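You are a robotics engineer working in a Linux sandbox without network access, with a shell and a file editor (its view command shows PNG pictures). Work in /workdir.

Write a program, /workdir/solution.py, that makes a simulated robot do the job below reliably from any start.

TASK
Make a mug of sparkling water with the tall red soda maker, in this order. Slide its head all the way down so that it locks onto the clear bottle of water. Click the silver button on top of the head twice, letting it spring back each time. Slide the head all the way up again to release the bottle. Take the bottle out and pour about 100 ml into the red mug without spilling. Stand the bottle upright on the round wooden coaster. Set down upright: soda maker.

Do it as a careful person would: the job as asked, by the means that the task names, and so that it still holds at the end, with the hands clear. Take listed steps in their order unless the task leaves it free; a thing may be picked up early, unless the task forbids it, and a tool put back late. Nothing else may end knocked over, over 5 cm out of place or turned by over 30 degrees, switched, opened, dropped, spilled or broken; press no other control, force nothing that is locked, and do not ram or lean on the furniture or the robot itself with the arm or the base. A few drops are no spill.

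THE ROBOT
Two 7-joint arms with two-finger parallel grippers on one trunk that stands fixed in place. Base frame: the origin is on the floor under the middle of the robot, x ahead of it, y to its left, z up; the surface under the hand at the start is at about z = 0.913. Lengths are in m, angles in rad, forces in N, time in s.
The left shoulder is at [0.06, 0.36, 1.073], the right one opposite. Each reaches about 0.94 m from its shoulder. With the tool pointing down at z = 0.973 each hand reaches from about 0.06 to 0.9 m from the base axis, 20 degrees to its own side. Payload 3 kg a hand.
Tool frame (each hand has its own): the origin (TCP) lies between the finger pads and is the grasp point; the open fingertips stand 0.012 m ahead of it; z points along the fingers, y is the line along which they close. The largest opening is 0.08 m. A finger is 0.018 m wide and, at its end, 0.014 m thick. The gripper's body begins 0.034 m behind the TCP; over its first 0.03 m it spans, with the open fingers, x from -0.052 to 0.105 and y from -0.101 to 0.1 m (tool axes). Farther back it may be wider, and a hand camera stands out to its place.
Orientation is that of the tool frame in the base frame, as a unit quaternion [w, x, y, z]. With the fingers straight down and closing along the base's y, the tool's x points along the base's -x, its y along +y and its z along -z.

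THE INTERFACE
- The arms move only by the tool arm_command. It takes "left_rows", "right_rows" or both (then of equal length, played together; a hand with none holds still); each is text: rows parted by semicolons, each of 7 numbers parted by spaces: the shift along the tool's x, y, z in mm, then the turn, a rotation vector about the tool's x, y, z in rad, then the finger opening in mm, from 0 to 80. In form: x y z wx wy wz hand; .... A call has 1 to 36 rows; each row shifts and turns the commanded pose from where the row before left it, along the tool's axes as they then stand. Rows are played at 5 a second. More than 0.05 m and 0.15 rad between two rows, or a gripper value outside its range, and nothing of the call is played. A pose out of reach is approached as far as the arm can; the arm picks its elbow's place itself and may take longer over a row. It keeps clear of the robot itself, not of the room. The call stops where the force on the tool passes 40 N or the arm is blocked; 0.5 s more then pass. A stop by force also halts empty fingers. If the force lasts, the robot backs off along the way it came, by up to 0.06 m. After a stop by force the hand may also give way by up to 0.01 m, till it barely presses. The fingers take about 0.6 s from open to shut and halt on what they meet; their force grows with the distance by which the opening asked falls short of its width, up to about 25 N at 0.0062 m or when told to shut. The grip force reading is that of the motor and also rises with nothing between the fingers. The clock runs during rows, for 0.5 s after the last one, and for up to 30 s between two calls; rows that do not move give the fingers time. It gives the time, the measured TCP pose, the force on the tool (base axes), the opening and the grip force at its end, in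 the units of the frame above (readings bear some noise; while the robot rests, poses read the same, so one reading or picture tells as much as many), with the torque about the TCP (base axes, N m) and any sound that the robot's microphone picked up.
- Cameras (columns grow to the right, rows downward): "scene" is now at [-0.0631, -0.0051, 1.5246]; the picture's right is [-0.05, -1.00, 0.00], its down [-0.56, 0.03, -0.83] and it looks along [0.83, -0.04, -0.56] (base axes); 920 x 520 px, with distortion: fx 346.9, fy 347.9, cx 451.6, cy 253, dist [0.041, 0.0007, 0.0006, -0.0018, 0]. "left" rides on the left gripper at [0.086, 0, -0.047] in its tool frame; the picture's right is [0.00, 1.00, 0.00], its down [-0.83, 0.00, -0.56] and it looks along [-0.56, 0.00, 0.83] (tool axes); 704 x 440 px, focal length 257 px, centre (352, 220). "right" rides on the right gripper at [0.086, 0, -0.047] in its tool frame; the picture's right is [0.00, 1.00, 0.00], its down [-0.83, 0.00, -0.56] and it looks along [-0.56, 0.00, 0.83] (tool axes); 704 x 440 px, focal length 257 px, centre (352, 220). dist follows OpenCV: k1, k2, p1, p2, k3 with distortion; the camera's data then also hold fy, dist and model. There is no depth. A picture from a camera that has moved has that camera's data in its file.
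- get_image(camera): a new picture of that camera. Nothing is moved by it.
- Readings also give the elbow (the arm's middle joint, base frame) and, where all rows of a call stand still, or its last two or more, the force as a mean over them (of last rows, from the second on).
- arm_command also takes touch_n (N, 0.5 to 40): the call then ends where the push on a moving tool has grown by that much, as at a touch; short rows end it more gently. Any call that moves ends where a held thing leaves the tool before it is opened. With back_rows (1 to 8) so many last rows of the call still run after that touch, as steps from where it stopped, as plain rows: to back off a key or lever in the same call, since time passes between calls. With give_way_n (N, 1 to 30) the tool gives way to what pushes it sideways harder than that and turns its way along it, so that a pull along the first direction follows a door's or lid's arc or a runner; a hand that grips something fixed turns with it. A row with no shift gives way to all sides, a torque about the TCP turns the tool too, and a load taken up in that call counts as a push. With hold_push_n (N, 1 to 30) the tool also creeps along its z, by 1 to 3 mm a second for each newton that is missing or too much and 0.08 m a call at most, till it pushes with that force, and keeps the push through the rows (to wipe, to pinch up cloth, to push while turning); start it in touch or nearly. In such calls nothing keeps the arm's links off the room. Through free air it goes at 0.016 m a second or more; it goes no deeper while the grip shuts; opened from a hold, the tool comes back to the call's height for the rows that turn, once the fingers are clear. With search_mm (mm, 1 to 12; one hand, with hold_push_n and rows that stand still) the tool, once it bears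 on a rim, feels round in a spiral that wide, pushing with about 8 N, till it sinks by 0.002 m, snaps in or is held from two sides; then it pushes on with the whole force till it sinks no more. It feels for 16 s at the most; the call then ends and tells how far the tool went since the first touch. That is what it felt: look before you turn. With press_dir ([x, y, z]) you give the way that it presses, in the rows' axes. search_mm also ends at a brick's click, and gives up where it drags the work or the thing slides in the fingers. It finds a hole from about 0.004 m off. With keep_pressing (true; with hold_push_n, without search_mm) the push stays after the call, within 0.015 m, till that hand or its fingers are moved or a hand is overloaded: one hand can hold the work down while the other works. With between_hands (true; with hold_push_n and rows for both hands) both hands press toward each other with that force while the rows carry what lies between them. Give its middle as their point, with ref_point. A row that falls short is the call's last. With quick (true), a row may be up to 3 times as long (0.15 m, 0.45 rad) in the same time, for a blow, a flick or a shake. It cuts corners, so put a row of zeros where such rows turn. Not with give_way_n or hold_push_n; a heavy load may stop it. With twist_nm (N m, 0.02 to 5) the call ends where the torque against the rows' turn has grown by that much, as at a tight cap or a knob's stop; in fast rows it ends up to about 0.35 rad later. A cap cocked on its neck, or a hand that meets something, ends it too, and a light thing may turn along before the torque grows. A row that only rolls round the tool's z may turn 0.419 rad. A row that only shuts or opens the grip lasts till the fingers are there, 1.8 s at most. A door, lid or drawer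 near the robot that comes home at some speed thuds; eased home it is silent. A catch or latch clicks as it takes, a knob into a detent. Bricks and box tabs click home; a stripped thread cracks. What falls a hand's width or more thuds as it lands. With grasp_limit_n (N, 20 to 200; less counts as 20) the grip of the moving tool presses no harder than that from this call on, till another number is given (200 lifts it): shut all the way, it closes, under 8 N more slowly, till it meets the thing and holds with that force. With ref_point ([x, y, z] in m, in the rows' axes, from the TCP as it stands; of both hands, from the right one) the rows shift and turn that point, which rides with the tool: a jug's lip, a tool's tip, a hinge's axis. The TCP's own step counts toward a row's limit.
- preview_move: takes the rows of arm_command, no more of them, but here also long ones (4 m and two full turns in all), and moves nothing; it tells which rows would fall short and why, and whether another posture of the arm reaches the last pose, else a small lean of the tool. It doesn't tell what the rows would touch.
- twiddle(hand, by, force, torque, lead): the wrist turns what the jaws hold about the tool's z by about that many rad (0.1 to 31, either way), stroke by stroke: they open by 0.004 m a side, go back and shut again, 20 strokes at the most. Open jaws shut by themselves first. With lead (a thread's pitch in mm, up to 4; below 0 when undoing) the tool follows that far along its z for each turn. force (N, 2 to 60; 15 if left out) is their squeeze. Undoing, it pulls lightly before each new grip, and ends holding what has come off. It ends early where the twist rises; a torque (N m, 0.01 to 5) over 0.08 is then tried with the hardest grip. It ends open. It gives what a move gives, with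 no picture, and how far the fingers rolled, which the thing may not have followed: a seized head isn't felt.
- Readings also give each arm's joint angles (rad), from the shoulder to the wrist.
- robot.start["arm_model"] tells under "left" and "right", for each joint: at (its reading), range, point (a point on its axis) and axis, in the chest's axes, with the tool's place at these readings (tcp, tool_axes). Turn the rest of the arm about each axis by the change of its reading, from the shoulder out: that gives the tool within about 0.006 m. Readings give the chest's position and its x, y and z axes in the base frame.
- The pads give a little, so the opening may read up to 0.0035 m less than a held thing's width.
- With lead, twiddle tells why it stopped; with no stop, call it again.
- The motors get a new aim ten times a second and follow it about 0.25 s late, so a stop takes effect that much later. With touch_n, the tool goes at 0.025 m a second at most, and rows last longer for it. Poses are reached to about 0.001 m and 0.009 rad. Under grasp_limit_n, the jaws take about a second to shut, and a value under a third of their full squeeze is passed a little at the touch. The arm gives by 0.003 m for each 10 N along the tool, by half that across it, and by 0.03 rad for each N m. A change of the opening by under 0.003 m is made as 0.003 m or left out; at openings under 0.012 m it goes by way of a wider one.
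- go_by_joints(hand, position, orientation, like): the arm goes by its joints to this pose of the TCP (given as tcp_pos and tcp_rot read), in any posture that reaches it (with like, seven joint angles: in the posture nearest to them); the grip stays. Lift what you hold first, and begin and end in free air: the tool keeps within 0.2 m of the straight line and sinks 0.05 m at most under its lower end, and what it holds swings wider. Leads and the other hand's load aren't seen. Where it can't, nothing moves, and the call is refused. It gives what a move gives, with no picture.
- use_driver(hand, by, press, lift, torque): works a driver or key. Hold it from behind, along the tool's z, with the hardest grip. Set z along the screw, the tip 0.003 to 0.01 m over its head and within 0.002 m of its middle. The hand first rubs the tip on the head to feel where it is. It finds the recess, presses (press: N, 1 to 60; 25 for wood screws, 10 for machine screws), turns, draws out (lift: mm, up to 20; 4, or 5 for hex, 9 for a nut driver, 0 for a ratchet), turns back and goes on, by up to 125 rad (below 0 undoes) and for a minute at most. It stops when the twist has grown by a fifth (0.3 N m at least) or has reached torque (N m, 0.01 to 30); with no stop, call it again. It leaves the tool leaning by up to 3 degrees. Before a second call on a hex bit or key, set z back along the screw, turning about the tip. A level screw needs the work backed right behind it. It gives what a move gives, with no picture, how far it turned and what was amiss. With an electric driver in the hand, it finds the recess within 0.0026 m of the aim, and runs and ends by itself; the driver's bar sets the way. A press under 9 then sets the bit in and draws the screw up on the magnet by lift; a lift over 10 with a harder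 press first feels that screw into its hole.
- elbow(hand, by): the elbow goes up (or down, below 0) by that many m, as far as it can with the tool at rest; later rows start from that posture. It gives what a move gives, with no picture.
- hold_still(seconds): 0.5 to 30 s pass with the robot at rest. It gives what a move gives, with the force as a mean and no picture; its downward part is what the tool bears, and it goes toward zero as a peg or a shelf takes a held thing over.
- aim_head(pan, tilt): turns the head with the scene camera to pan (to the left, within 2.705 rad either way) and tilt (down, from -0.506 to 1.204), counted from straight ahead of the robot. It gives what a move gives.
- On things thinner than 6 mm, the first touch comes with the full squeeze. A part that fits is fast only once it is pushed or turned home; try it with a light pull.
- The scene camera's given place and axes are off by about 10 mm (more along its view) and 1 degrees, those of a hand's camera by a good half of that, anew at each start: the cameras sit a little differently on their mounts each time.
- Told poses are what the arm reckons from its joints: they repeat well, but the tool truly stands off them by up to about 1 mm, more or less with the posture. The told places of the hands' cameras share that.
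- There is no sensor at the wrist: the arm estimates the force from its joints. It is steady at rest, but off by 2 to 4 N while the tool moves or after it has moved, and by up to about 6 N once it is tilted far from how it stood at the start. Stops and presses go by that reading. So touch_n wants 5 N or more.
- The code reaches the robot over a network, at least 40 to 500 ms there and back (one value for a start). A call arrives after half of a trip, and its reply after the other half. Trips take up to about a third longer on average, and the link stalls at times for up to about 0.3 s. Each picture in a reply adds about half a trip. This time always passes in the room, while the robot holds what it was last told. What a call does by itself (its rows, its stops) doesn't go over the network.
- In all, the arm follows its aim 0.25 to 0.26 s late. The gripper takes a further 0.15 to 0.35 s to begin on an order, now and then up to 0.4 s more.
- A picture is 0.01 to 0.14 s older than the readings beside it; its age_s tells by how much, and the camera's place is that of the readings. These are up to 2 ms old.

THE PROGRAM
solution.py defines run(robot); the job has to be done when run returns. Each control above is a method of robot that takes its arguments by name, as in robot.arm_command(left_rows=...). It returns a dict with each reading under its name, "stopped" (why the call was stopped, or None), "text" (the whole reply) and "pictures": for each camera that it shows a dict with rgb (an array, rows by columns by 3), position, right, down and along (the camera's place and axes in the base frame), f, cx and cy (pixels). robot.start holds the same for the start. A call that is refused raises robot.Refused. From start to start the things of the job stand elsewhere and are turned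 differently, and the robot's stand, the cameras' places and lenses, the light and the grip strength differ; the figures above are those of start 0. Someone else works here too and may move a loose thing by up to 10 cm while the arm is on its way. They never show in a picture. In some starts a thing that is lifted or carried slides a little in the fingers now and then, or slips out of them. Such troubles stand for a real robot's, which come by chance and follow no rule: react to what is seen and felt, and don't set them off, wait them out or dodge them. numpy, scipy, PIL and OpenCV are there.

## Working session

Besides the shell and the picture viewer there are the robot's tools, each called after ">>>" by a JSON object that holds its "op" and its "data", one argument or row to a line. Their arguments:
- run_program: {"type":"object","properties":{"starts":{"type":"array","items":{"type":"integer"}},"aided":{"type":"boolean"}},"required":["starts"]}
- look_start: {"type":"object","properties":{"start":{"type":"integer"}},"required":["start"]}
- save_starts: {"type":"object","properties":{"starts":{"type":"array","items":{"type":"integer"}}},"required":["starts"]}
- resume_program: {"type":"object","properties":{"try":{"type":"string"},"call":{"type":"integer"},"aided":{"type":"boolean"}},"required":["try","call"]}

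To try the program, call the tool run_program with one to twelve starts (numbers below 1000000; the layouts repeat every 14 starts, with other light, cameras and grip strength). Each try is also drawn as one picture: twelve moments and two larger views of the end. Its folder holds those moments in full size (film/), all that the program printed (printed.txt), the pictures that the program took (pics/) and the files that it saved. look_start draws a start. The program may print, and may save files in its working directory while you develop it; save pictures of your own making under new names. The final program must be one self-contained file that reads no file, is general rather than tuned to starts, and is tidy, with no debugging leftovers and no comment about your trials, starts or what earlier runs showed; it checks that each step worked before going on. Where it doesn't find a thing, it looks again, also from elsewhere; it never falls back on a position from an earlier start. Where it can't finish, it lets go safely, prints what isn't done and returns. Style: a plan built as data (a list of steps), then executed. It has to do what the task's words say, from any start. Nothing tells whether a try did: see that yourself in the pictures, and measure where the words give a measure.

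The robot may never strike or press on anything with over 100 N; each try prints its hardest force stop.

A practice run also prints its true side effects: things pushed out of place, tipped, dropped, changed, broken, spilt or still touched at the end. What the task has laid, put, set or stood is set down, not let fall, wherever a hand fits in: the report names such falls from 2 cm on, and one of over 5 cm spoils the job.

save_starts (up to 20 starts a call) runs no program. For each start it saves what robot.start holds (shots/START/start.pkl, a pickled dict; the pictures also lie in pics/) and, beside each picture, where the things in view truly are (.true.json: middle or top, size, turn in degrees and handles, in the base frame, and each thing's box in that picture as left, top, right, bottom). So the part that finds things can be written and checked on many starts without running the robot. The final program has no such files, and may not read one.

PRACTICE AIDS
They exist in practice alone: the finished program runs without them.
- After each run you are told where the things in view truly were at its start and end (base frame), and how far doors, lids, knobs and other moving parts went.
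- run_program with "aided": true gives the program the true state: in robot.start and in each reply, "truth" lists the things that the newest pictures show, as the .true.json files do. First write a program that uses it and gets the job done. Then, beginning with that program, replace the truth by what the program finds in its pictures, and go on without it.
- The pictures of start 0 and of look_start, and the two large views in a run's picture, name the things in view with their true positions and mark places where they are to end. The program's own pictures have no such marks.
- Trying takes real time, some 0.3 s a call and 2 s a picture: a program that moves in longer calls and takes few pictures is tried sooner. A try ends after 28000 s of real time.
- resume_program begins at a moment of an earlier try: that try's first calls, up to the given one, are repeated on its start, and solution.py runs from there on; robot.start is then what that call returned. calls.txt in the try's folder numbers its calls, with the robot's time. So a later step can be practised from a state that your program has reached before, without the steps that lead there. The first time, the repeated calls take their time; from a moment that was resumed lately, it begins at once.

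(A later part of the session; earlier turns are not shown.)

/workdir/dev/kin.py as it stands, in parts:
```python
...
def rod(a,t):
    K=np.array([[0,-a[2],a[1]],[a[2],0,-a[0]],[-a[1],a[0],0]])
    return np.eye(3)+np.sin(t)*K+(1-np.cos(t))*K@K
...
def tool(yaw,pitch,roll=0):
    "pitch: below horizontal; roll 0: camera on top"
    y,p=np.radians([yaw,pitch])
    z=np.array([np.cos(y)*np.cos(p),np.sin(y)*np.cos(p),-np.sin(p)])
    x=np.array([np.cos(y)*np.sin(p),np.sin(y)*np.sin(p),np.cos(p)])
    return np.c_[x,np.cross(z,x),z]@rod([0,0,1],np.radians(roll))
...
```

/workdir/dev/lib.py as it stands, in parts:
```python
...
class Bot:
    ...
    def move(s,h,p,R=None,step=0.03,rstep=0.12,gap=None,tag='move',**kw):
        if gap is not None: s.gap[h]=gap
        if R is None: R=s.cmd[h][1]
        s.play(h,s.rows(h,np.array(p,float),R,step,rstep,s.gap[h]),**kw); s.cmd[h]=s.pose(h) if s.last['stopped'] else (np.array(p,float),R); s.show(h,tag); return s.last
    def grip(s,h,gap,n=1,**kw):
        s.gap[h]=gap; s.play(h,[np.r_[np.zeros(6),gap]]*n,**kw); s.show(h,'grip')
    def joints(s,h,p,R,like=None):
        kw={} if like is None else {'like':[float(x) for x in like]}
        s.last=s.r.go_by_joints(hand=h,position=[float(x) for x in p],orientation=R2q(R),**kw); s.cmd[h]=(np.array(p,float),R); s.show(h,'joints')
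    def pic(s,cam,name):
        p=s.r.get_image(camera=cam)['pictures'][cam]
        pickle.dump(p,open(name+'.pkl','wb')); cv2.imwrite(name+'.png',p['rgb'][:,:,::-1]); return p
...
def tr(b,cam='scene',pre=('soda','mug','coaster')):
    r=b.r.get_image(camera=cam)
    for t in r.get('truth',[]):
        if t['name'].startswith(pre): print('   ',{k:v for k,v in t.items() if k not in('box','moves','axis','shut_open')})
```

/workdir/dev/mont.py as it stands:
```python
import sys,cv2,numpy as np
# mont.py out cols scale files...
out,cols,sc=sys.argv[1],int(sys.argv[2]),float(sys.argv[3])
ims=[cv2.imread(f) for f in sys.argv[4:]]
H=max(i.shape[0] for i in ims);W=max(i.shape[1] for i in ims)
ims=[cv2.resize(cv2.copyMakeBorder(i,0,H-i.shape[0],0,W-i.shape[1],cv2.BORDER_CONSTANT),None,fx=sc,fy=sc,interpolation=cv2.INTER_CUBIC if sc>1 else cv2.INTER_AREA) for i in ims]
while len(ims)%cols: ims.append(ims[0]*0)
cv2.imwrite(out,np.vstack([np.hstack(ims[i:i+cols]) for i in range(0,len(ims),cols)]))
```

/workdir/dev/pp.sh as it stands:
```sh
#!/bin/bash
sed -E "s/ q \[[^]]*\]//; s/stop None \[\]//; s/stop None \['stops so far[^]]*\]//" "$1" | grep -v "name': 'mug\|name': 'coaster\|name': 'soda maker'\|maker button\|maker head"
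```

```bash
cd /workdir/runs/007_start7; /workdir/dev/pp.sh printed.txt | cut -c1-220 | sed -n '9,42p' | sed "s/'size.*yaw'/yaw/"; python3 - <<'E'
import cv2,numpy as np
ims=[]
for n in ['e0','p70','p76','p79','q81','p81','p82','p83','p84','q85','p86','e1']:
    im=cv2.imread(n+'.png')[110:290,262:462]; im=cv2.resize(im,None,fx=2.2,fy=2.2,interpolation=cv2.INTER_CUBIC); cv2.putText(im,n,(5,20),0,0.7,(0,255,255),2); ims.append(im)
cv2.imwrite('/workdir/dev/v.png',np.vstack([np.hstack(ims[i:i+4]) for i in (0,4,8)]))
E
python3 /workdir/dev/mont.py /workdir/dev/v2.png 2 0.9 p83.png s70.png l81.png l85.png
```

```text
move t 22.4 left [0.6309, -0.05, 1.2401] [0.001, 0.707, 0.0, 0.707] F [-0.6, 1.2, -6.7] T [0.41, -0.18, -0.31] gap 0.0523 44.9 
move t 26.2 left [0.3217, 0.0034, 1.239] [0.151, 0.691, -0.152, 0.691] F [-0.3, 0.9, -7.5] T [0.42, -0.51, -0.07] gap 0.0523 44.6 
move t 29.7 left [0.2932, -0.0584, 1.1891] [-0.12, 0.581, -0.405, 0.696] F [0.0, 2.0, -6.5] T [-0.15, -0.11, -0.2] gap 0.0521 44.2 
move t 32.5 left [0.2756, -0.095, 1.099] [-0.266, 0.48, -0.521, 0.654] F [-1.2, 1.2, -6.6] T [-0.33, -0.19, -0.03] gap 0.0521 44.0 
    {'name': 'soda maker bottle', 'centre': [0.315, -0.012, 1.064], yaw: -116.0, 'tilt': 69, 'foot_top_z': [0.986, 1.143]}
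move t 36.4 left [0.2748, -0.0974, 1.0901] [-0.305, 0.452, -0.545, 0.637] F [-0.9, 1.6, -7.2] T [-0.33, -0.25, -0.07] gap 0.0521 44.2 
hold t 39.5 left [0.2749, -0.0974, 1.0902] [-0.304, 0.453, -0.545, 0.637] F [-0.7, 1.5, -7.2] T [-0.31, -0.27, -0.07] gap 0.0521 44.4 
    {'name': 'soda maker bottle', 'centre': [0.314, -0.011, 1.066], yaw: -115.0, 'tilt': 75, 'foot_top_z': [0.997, 1.134]}
move t 41.8 left [0.2748, -0.098, 1.0911] [-0.321, 0.439, -0.555, 0.63] F [-1.6, 1.1, -6.5] T [-0.22, -0.2, 0.1] gap 0.0521 44.5 
hold t 44.9 left [0.2748, -0.0981, 1.0911] [-0.321, 0.439, -0.555, 0.63] F [-1.5, 1.0, -6.7] T [-0.24, -0.2, 0.1] gap 0.0521 44.7 
    {'name': 'soda maker bottle', 'centre': [0.315, -0.011, 1.071], yaw: -115.0, 'tilt': 78, 'foot_top_z': [1.008, 1.135]}
move t 46.8 left [0.2746, -0.0986, 1.0915] [-0.333, 0.428, -0.564, 0.623] F [-0.4, 1.6, -6.6] T [-0.28, -0.13, -0.04] gap 0.0521 44.4 
hold t 49.9 left [0.2745, -0.0985, 1.0919] [-0.333, 0.428, -0.564, 0.623] F [-0.5, 1.5, -6.6] T [-0.3, -0.1, -0.03] gap 0.0521 44.3 
    {'name': 'soda maker bottle', 'centre': [0.315, -0.011, 1.076], yaw: -115.0, 'tilt': 80, 'foot_top_z': [1.016, 1.135]}
move t 51.6 left [0.2742, -0.0986, 1.0918] [-0.339, 0.421, -0.568, 0.621] F [-0.5, 1.0, -6.8] T [-0.29, -0.08, 0.05] gap 0.0521 44.3 
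hold t 54.7 left [0.2742, -0.0986, 1.0918] [-0.339, 0.421, -0.567, 0.621] F [-0.6, 1.1, -6.8] T [-0.3, -0.09, 0.05] gap 0.0521 44.3 
    {'name': 'soda maker bottle', 'centre': [0.315, -0.011, 1.078], yaw: -114.0, 'tilt': 82, 'foot_top_z': [1.02, 1.135]}
move t 56.2 left [0.2743, -0.0994, 1.0922] [-0.342, 0.419, -0.57, 0.619] F [-1.0, 0.6, -6.8] T [-0.1, -0.06, 0.12] gap 0.0521 44.0 
hold t 59.4 left [0.2743, -0.0993, 1.0922] [-0.342, 0.419, -0.57, 0.619] F [-1.0, 0.6, -6.7] T [-0.1, -0.06, 0.13] gap 0.0521 43.8 
    {'name': 'soda maker bottle', 'centre': [0.315, -0.011, 1.079], yaw: -114.0, 'tilt': 82, 'foot_top_z': [1.022, 1.136]}
move t 61.6 left [0.2742, -0.0993, 1.0919] [-0.348, 0.414, -0.575, 0.614] F [-1.3, 0.6, -7.7] T [-0.11, -0.19, 0.09] gap 0.0521 43.9 
hold t 64.7 left [0.2742, -0.0993, 1.092] [-0.348, 0.414, -0.575, 0.614] F [-1.3, 0.5, -7.6] T [-0.08, -0.21, 0.11] gap 0.0521 44.5 
    {'name': 'soda maker bottle', 'centre': [0.315, -0.011, 1.081], yaw: -116.0, 'tilt': 83, 'foot_top_z': [1.026, 1.135]}
move t 66.3 left [0.2742, -0.0994, 1.092] [-0.353, 0.408, -0.576, 0.614] F [-1.2, 0.6, -7.3] T [-0.09, -0.21, 0.11] gap 0.0521 43.6 
hold t 69.3 left [0.2742, -0.0994, 1.0921] [-0.353, 0.408, -0.576, 0.614] F [-1.3, 0.6, -7.2] T [-0.08, -0.22, 0.12] gap 0.0521 43.7 
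    {'name': 'soda maker bottle', 'centre': [0.315, -0.011, 1.082], yaw: -113.0, 'tilt': 84, 'foot_top_z': [1.029, 1.135]}
move t 70.9 left [0.2731, -0.1005, 1.0916] [-0.359, 0.403, -0.58, 0.61] F [-1.7, 1.3, -6.4] T [-0.01, -0.13, -0.01] gap 0.0521 44.0 
hold t 74.0 left [0.273, -0.1005, 1.0916] [-0.359, 0.403, -0.58, 0.61] F [-1.7, 1.3, -6.2] T [0.0, -0.13, -0.02] gap 0.0521 43.3 
    {'name': 'soda maker bottle', 'centre': [0.314, -0.012, 1.084], yaw: -113.0, 'tilt': 85, 'foot_top_z': [1.033, 1.135]}
move t 75.9 left [0.2753, -0.0949, 1.0974] [-0.272, 0.479, -0.521, 0.652] F [-1.9, 1.8, -5.6] T [-0.19, -0.21, 0.03] gap 0.0521 44.4 
move t 78.2 left [0.2927, -0.0583, 1.1878] [-0.122, 0.579, -0.407, 0.696] F [-1.1, 2.0, -5.0] T [-0.04, -0.26, -0.15] gap 0.0521 43.6 
move t 81.7 left [0.3222, 0.0038, 1.2374] [0.152, 0.69, -0.153, 0.691] F [-1.2, 1.8, -7.1] T [0.16, -0.5, -0.18] gap 0.0521 43.8 
    {'name': 'soda maker bottle', 'centre': [0.322, 0.004, 1.14], yaw: -115.0, 'tilt': 0, 'foot_top_z': [1.03, 1.25]}
```

View /workdir/dev/v.png

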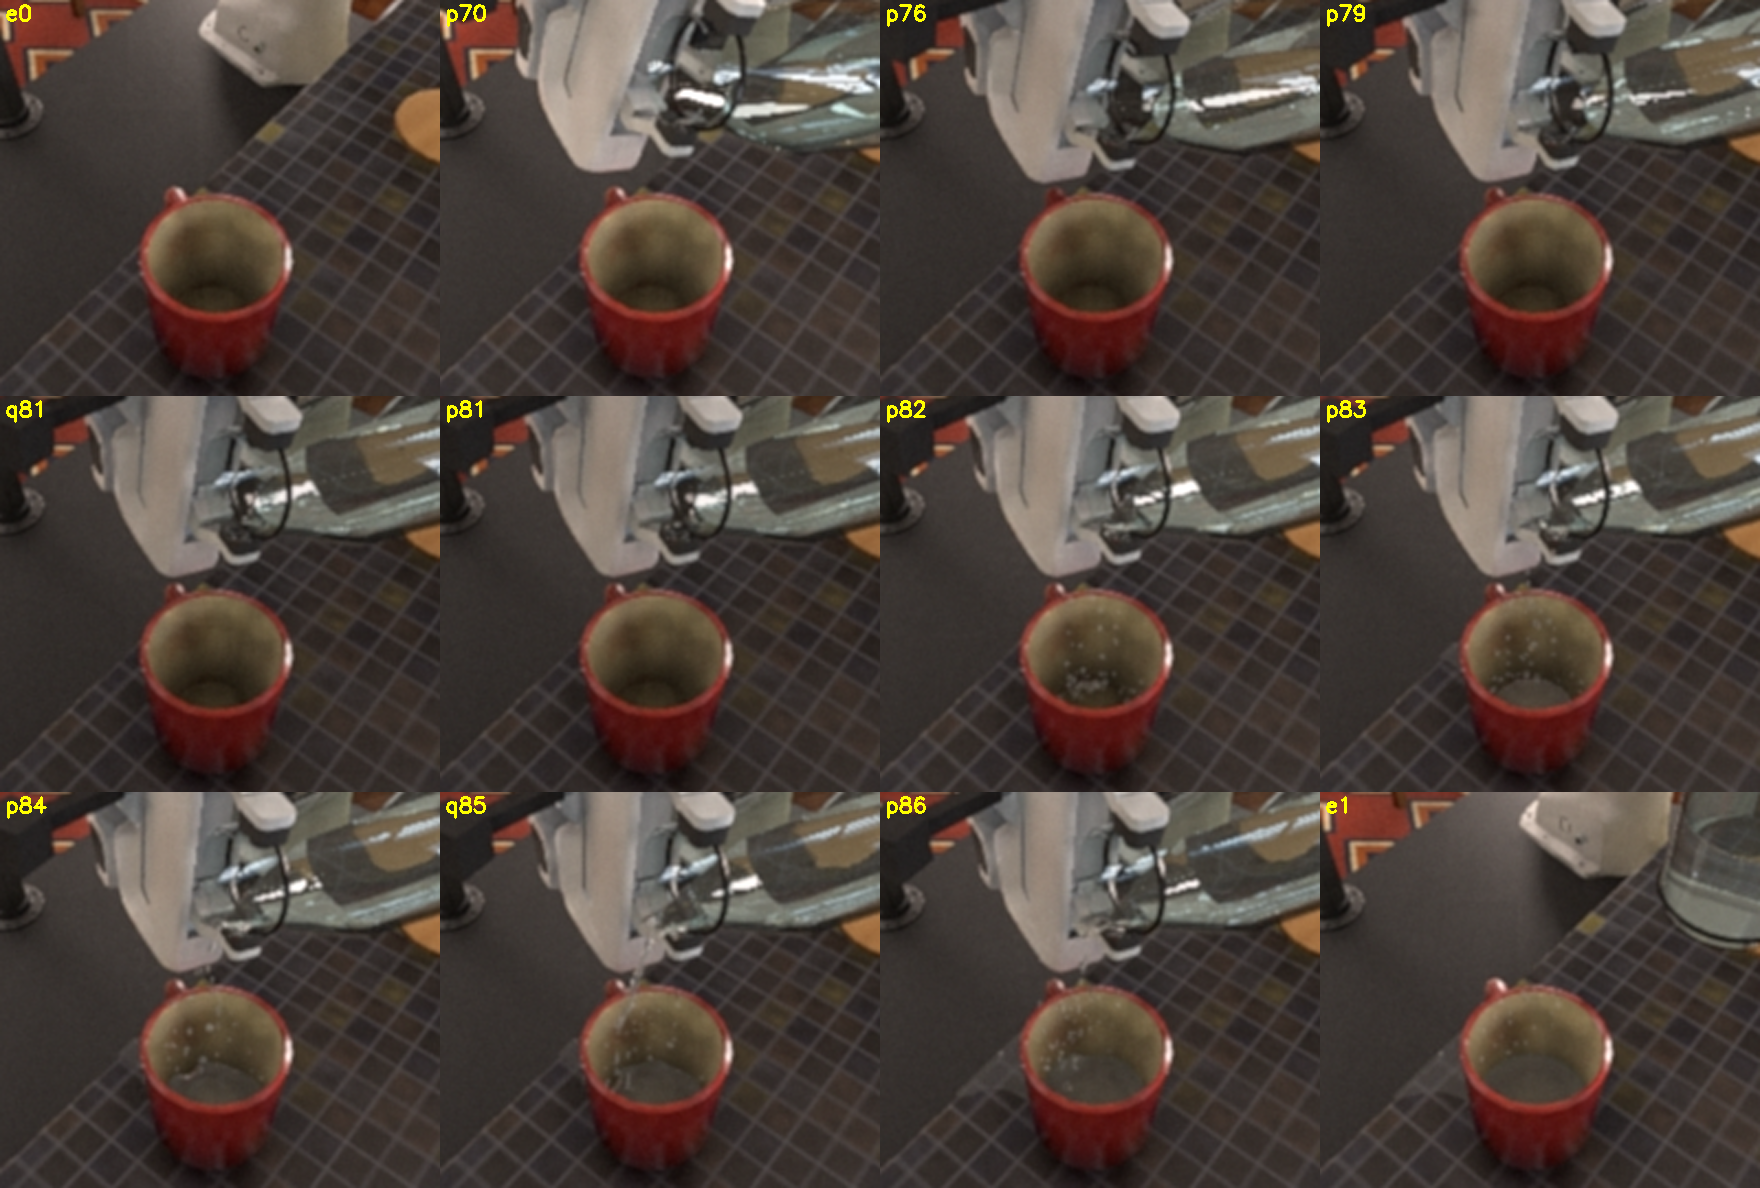

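View /workdir/dev/v2.png

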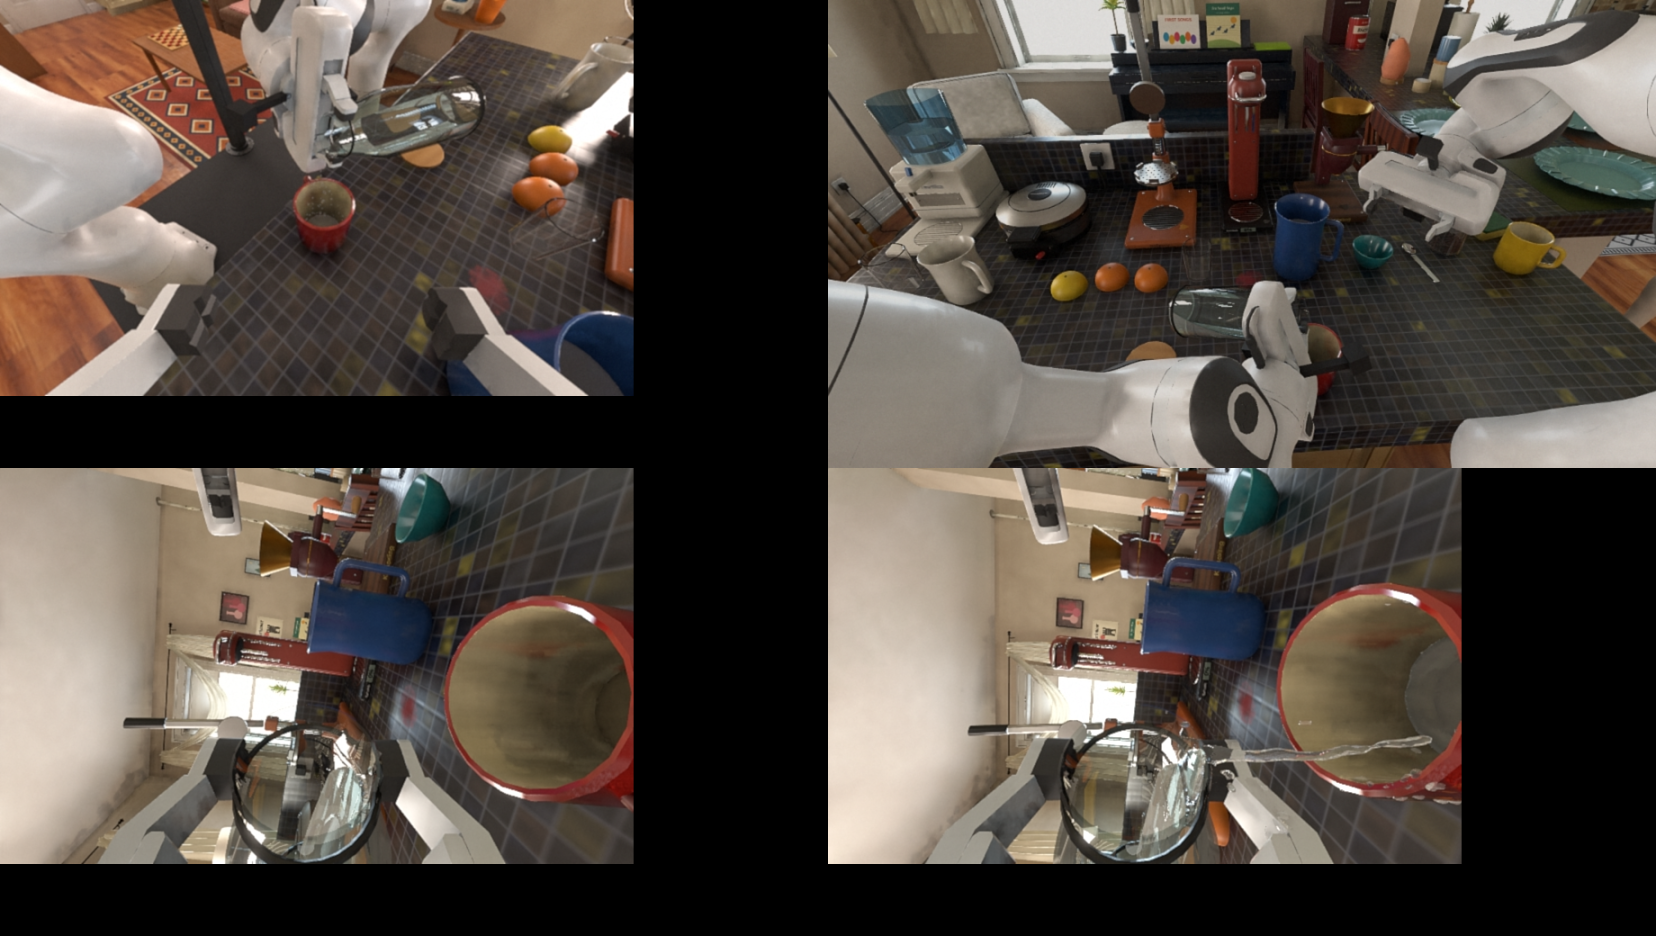

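```bash
cd /workdir/runs/007_start7; python3 - <<'E'
import cv2,numpy as np
ims=[]
for n in ['l81','l82','l83','l84','l85','l86']:
    im=cv2.imread(n+'.png')[110:440,380:704]; im=(255*(im/255)**0.7).astype(np.uint8); im=cv2.resize(im,None,fx=1.9,fy=1.9,interpolation=cv2.INTER_CUBIC); cv2.putText(im,n,(5,20),0,0.7,(0,255,255),2); ims.append(im)
cv2.imwrite('/workdir/dev/v.png',np.vstack([np.hstack(ims[i:i+3]) for i in (0,3)]))
E
```

```text
(no output)
```

View /workdir/dev/v.png

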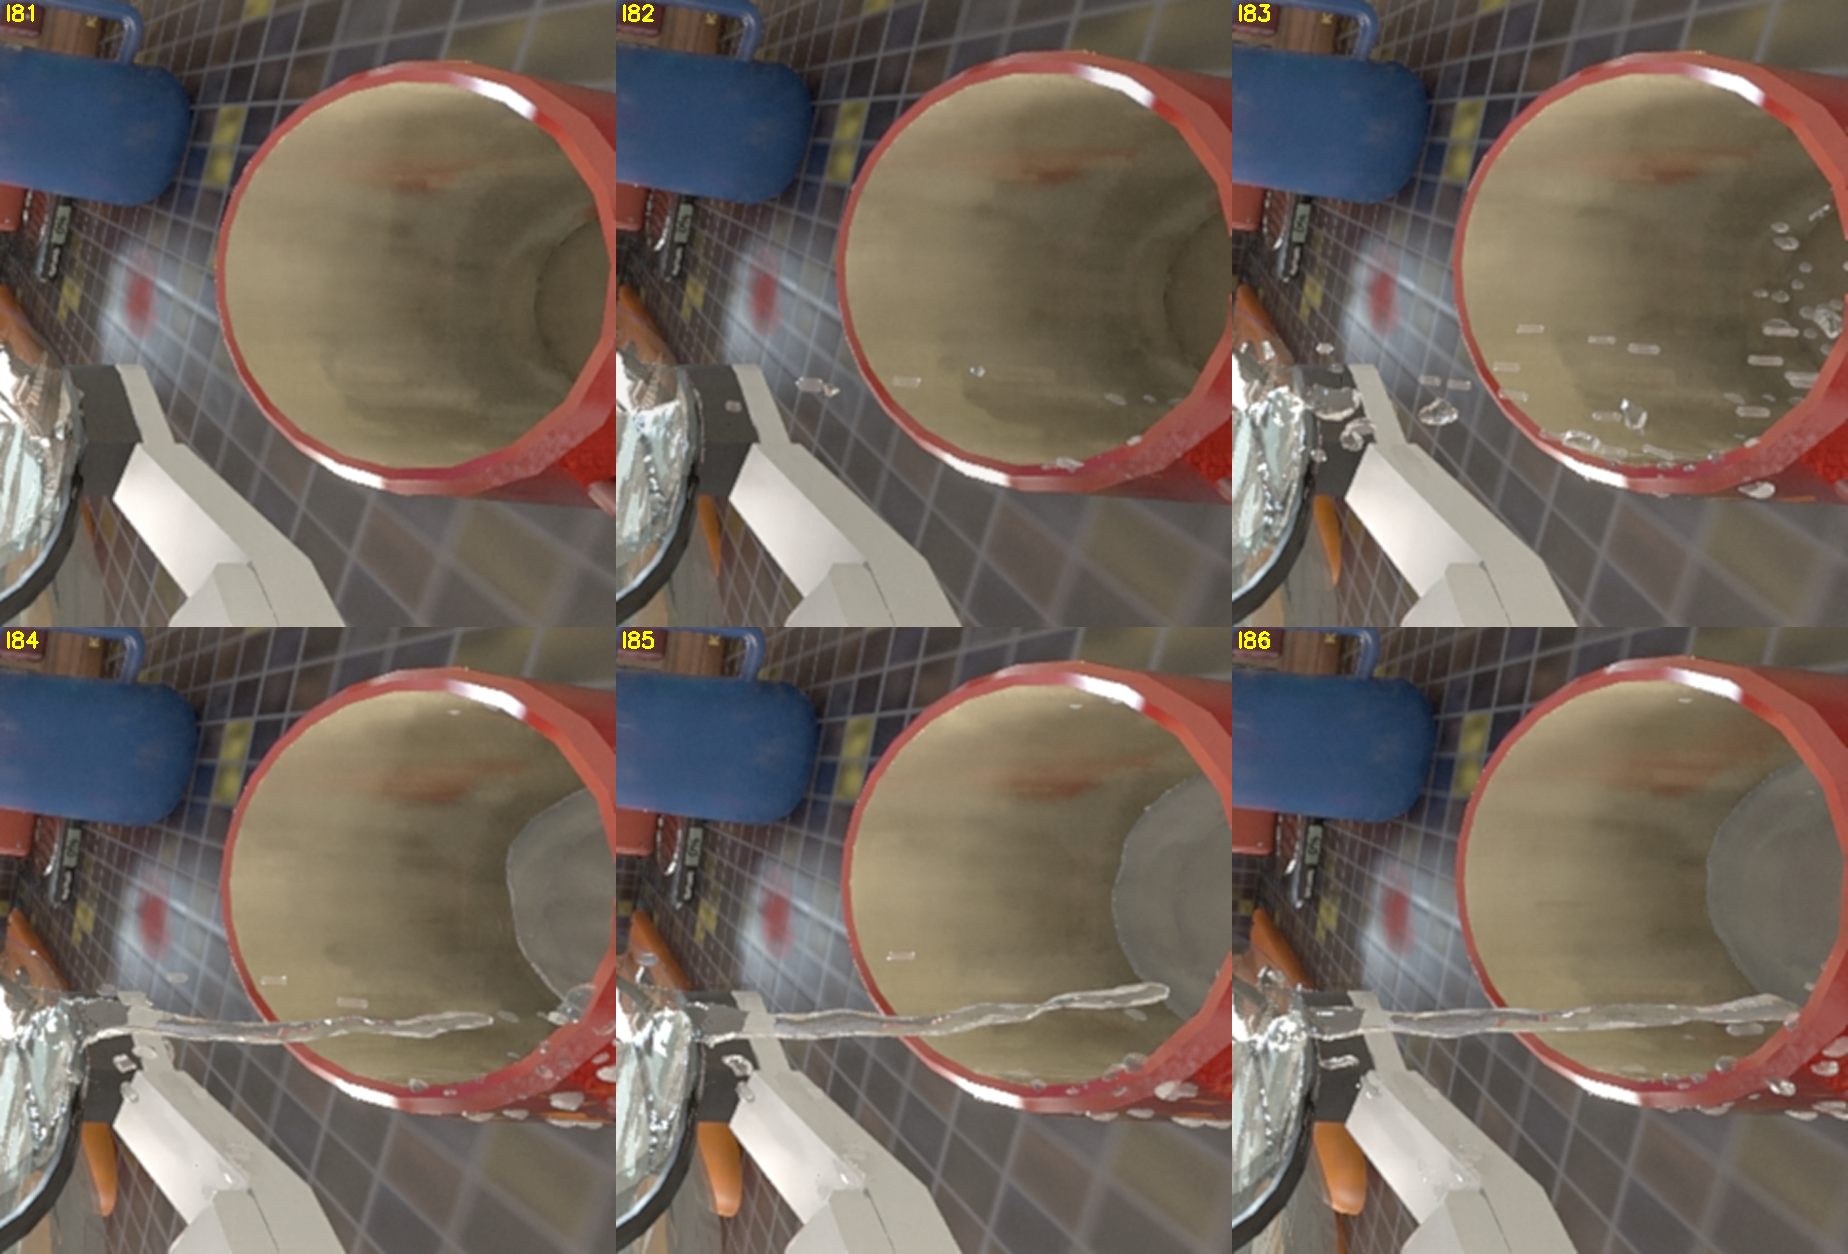

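```bash
cd /workdir; cat > solution.py <<'E'
import sys; sys.path.insert(0,'/workdir/dev')
from lib import *
def run(robot):
    b=Bot(robot)
    T={t['name']:t for t in robot.start['truth']}
    c=np.array(T['soda maker bottle']['centre']); c[2]=0
    m=np.array(T['mug']['centre']); m[2]=0
    h='left'
    b.joints(h,c+[-0.2,0,1.33],tool(0,0),like=[0.7,0.3,-0.3,1.8,-2.4,0.6,-0.4])
    b.move(h,c+[-0.12,0,1.141],tool(0,0))
    b.move(h,c+[-0.02,0,1.141]);
    for z in [1.144,1.141,1.139,1.137,1.135,1.133,1.131]:
        b.move(h,c+[0.0,0,z],step=0.004,touch_n=6)
        b.grip(h,0); b.grip(h,70)
    b.move(h,c+[0.0,0,1.139],step=0.004,touch_n=6)
    b.grip(h,0)
    b.move(h,c+[0.0,0,1.145],step=0.003)
    b.move(h,c+[-0.13,0,1.145],step=0.01)
    b.move(h,c+[-0.15,0.02,1.24],step=0.02)
    yaw=-25
    R0=tool(yaw,0); f=R0[:,2]; r=R0[:,1]
    def pose(tilt,back,z,al):
        R=rod(f,np.radians(tilt))@rod([0,0,1],np.radians(-al))@R0
        lip=m-r*back+[0,0,z]
        return lip-rod(f,np.radians(tilt))@R0@[0.014,0.023,0],R
    b.move(h,*pose(0,0.12,1.25,0),step=0.02)
    b.move(h,*pose(45,0.05,1.18,0),step=0.02,rstep=0.06)
    for al in [0,15,25,35,45,55]:
        b.move(h,*pose(72,0.015,1.09,al),step=0.01,rstep=0.04); b.last=robot.hold_still(seconds=4); tr(b,'left',('soda maker b',)); b.pic('left','al%d'%al)
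        p,R=b.pose(h); print('expect',p-R[:,0]*0.096)
E
```

```text
(no output)
```

>>> {"op": "run_program", "data": {
  "starts": [7],
  "aided": true
}}

```text
start 7: the program ran to its end; ended at 94 s after 55 calls; force stops 0; side effects: soda bottle tipped; soda bottle is still touched; picture: runs/008_start7/film.png
truly, at the start (base frame, m): soda maker head middle [0.786, -0.07, 1.266], slid to 0.0 (shut 0.0, open 0.083); soda maker button middle [0.78, -0.07, 1.297], slid to -0.0 (shut 0.0, open 0.004); soda maker bottle middle [0.78, -0.07, 1.043], turned -90.0 degrees; mug middle [0.272, -0.131, 0.961], turned 152.0 degrees; coaster middle [0.331, 0.146, 0.916], turned -98.0 degrees
truly, at the end (base frame, m): soda maker head middle [0.786, -0.07, 1.266], slid to 0.0003 (shut 0.0, open 0.083); soda maker button middle [0.78, -0.07, 1.297], slid to -0.0 (shut 0.0, open 0.004); soda maker bottle middle [0.343, -0.07, 1.034], turned 169.0 degrees; mug middle [0.272, -0.131, 0.961], turned 152.0 degrees; coaster middle [0.331, 0.146, 0.916], turned -98.0 degrees; water pitcher middle [0.564, -0.187, 0.998], turned -110.0 degrees; press glass middle [0.56, 0.06, 0.956], turned -90.0 degrees; grounds cup middle [0.57, -0.35, 0.938], turned -90.0 degrees; orange half middle [0.55, 0.17, 0.931], turned -90.0 degrees
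truly, parts that move: soda maker head slides from 0 (shut) to 83 (open) mm: 0 at the start, 0 to 0.3 on the way, 0.3 at the end; soda maker button slides from 0 (shut) to 4 (open) mm: -0 at the start, -0 to -0 on the way, -0 at the end; citrus press lever turns from -75 (shut) to 0 (open) degrees: -75 at the start, -75 to -75 on the way, -75 at the end; coffee mill crank turns from 0 (shut) to 360 (open) degrees: -0 at the start, -0 to -0 on the way, -0 at the end
0783]
move t 62.2 left [0.2864, -0.0988, 1.1091] [0.217, -0.501, 0.61, -0.574] F [-1.0, 1.3, -7.0] T [-0.39, -0.04, 0.16] gap 0.0528 43.1 q [0.672, -0.382, 0.545, 2.571, -1.916, 0.607, -1.991] stop None []
    {'name': 'soda maker button', 'centre': [0.78, -0.07, 1.297], 'handles': [[0.78, -0.07, 1.301]], 'now': -0.0}
    {'name': 'soda maker bottle', 'centre': [0.325, -0.016, 1.077], 'size': [0.084, 0.08, 0.22], 'yaw': -154.0, 'tilt': 71, 'foot_top_z': [0.993, 1.162]}
expect [ 0.3252 -0.0163  1.0789]
move t 69.0 left [0.2869, -0.0991, 1.1087] [0.173, -0.516, 0.658, -0.519] F [-0.7, 1.5, -6.4] T [-0.43, -0.26, 0.0] gap 0.0526 43.3 q [0.66, -0.386, 0.466, 2.543, -1.791, 0.394, -2.175] stop None []
    {'name': 'soda maker button', 'centre': [0.78, -0.07, 1.297], 'handles': [[0.78, -0.07, 1.301]], 'now': -0.0}
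    {'name': 'soda maker bottle', 'centre': [0.326, -0.017, 1.077], 'size': [0.084, 0.08, 0.22], 'yaw': -170.0, 'tilt': 71, 'foot_top_z': [0.99, 1.165]}
expect [ 0.3257 -0.0166  1.0792]
move t 75.7 left [0.2862, -0.0989, 1.1093] [0.127, -0.531, 0.7, -0.461] F [-1.2, 1.7, -7.0] T [-0.52, -0.06, -0.04] gap 0.0528 43.6 q [0.667, -0.38, 0.386, 2.546, -1.499, 0.23, -2.506] stop None []
    {'name': 'soda maker button', 'centre': [0.78, -0.07, 1.297], 'handles': [[0.78, -0.07, 1.301]], 'now': -0.0}
    {'name': 'soda maker bottle', 'centre': [0.338, -0.029, 1.067], 'size': [0.084, 0.08, 0.22], 'yaw': 180.0, 'tilt': 63, 'foot_top_z': [0.967, 1.166]}
expect [ 0.3249 -0.0163  1.079 ]
move t 82.4 left [0.2869, -0.0989, 1.109] [0.08, -0.542, 0.736, -0.398] F [0.1, 1.7, -5.5] T [-0.41, 0.22, -0.1] gap 0.0526 42.4 q [0.846, -0.361, 0.197, 2.585, -1.009, 0.201, -3.026] stop None []
    {'name': 'soda maker button', 'centre': [0.78, -0.07, 1.297], 'handles': [[0.78, -0.07, 1.301]], 'now': -0.0}
    {'name': 'soda maker bottle', 'centre': [0.353, -0.072, 1.041], 'size': [0.084, 0.08, 0.22], 'yaw': 175.0, 'tilt': 45, 'foot_top_z': [0.927, 1.155]}
expect [ 0.3255 -0.0164  1.0785]
move t 89.2 left [0.2861, -0.0998, 1.1078] [0.036, -0.546, 0.768, -0.333] F [1.0, 0.4, -6.0] T [-0.03, 0.51, -0.18] gap 0.0518 45.1 q [1.124, -0.353, -0.04, 2.583, -0.597, 0.288, -3.445] stop None []
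    {'name': 'soda maker button', 'centre': [0.78, -0.07, 1.297], 'handles': [[0.78, -0.07, 1.301]], 'now': -0.0}
    {'name': 'soda maker bottle', 'centre': [0.343, -0.07, 1.034], 'size': [0.084, 0.08, 0.22], 'yaw': 169.0, 'tilt': 39, 'foot_top_z': [0.913, 1.154]}
expect [ 0.3251 -0.0164  1.0788]
```

```bash
cd /workdir/runs/008_start7; /workdir/dev/pp.sh printed.txt | cut -c1-220 | grep -v "gap 0.0[67]\|gap 0.08" | sed "s/'size.*yaw'/yaw/"; python3 /workdir/dev/mont.py /workdir/dev/v.png 3 0.8 al0.png al15.png al25.png al35.png al45.png al55.png
```

```text
grip t 11.0 left [0.7797, -0.0698, 1.1437] [0.001, 0.707, 0.0, 0.707] F [-1.1, 0.1, -2.1] T [0.29, -0.37, -0.19] gap 0.0516 44.3 
grip t 15.0 left [0.7798, -0.0699, 1.1411] [0.0, 0.707, 0.0, 0.707] F [-0.5, -0.4, -1.4] T [0.36, -0.3, 0.02] gap 0.0518 44.6 
grip t 19.0 left [0.7797, -0.0701, 1.1389] [0.001, 0.707, -0.001, 0.707] F [-0.6, -0.8, -1.5] T [0.3, -0.28, 0.01] gap 0.0533 45.1 
grip t 22.8 left [0.7797, -0.0701, 1.1368] [0.001, 0.707, -0.001, 0.707] F [-0.7, 0.2, -1.6] T [0.35, -0.3, -0.16] gap 0.0547 44.2 
grip t 26.8 left [0.7798, -0.0701, 1.1348] [0.0, 0.707, 0.0, 0.707] F [-1.0, 0.2, -0.9] T [0.34, -0.21, -0.1] gap 0.0559 44.5 
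grip t 30.5 left [0.7796, -0.07, 1.1332] [0.001, 0.707, -0.001, 0.707] F [-1.2, 0.4, -0.8] T [0.34, -0.14, -0.07] gap 0.0569 44.6 
grip t 34.0 left [0.7798, -0.07, 1.1307] [0.001, 0.707, -0.001, 0.707] F [-1.0, 0.2, -0.8] T [0.37, -0.15, -0.04] gap 0.0583 44.9 
grip t 38.4 left [0.7794, -0.0699, 1.1392] [0.001, 0.707, -0.001, 0.707] F [-1.2, 0.3, -1.6] T [0.36, -0.31, -0.05] gap 0.053 44.5 
move t 39.6 left [0.7799, -0.0702, 1.1439] [0.001, 0.707, -0.001, 0.707] F [-1.9, 1.5, -6.4] T [0.34, -0.32, -0.31] gap 0.053 44.7 
move t 42.9 left [0.6496, -0.0696, 1.1449] [0.001, 0.707, -0.001, 0.707] F [-0.7, 0.1, -6.5] T [0.36, -0.39, -0.11] gap 0.0528 44.6 
move t 44.5 left [0.6302, -0.0494, 1.2398] [0.001, 0.707, -0.001, 0.707] F [-0.8, 0.1, -6.2] T [0.32, -0.24, 0.0] gap 0.0528 44.8 
move t 48.5 left [0.3321, -0.0014, 1.2369] [0.151, 0.691, -0.153, 0.69] F [-0.7, 2.2, -6.9] T [0.28, -0.57, -0.21] gap 0.0528 44.3 
move t 52.0 left [0.304, -0.0617, 1.187] [-0.12, 0.581, -0.404, 0.696] F [-0.6, 1.6, -7.1] T [0.0, -0.34, -0.12] gap 0.0528 43.2 
move t 55.0 left [0.2867, -0.0994, 1.108] [-0.28, 0.47, -0.53, 0.648] F [-0.3, 1.8, -8.8] T [-0.29, -0.45, -0.17] gap 0.0528 43.6 
    {'name': 'soda maker bottle', 'centre': [0.325, -0.017, 1.077], yaw: -116.0, 'tilt': 71, 'foot_top_z': [1.0, 1.153]}
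expect [ 0.3252 -0.0166  1.0783]
move t 62.2 left [0.2864, -0.0988, 1.1091] [0.217, -0.501, 0.61, -0.574] F [-1.0, 1.3, -7.0] T [-0.39, -0.04, 0.16] gap 0.0528 43.1 
    {'name': 'soda maker bottle', 'centre': [0.325, -0.016, 1.077], yaw: -154.0, 'tilt': 71, 'foot_top_z': [0.993, 1.162]}
expect [ 0.3252 -0.0163  1.0789]
move t 69.0 left [0.2869, -0.0991, 1.1087] [0.173, -0.516, 0.658, -0.519] F [-0.7, 1.5, -6.4] T [-0.43, -0.26, 0.0] gap 0.0526 43.3 
    {'name': 'soda maker bottle', 'centre': [0.326, -0.017, 1.077], yaw: -170.0, 'tilt': 71, 'foot_top_z': [0.99, 1.165]}
expect [ 0.3257 -0.0166  1.0792]
move t 75.7 left [0.2862, -0.0989, 1.1093] [0.127, -0.531, 0.7, -0.461] F [-1.2, 1.7, -7.0] T [-0.52, -0.06, -0.04] gap 0.0528 43.6 
    {'name': 'soda maker bottle', 'centre': [0.338, -0.029, 1.067], yaw: 180.0, 'tilt': 63, 'foot_top_z': [0.967, 1.166]}
expect [ 0.3249 -0.0163  1.079 ]
move t 82.4 left [0.2869, -0.0989, 1.109] [0.08, -0.542, 0.736, -0.398] F [0.1, 1.7, -5.5] T [-0.41, 0.22, -0.1] gap 0.0526 42.4 
    {'name': 'soda maker bottle', 'centre': [0.353, -0.072, 1.041], yaw: 175.0, 'tilt': 45, 'foot_top_z': [0.927, 1.155]}
expect [ 0.3255 -0.0164  1.0785]
move t 89.2 left [0.2861, -0.0998, 1.1078] [0.036, -0.546, 0.768, -0.333] F [1.0, 0.4, -6.0] T [-0.03, 0.51, -0.18] gap 0.0518 45.1 
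    {'name': 'soda maker bottle', 'centre': [0.343, -0.07, 1.034], yaw: 169.0, 'tilt': 39, 'foot_top_z': [0.913, 1.154]}
expect [ 0.3251 -0.0164  1.0788]
```

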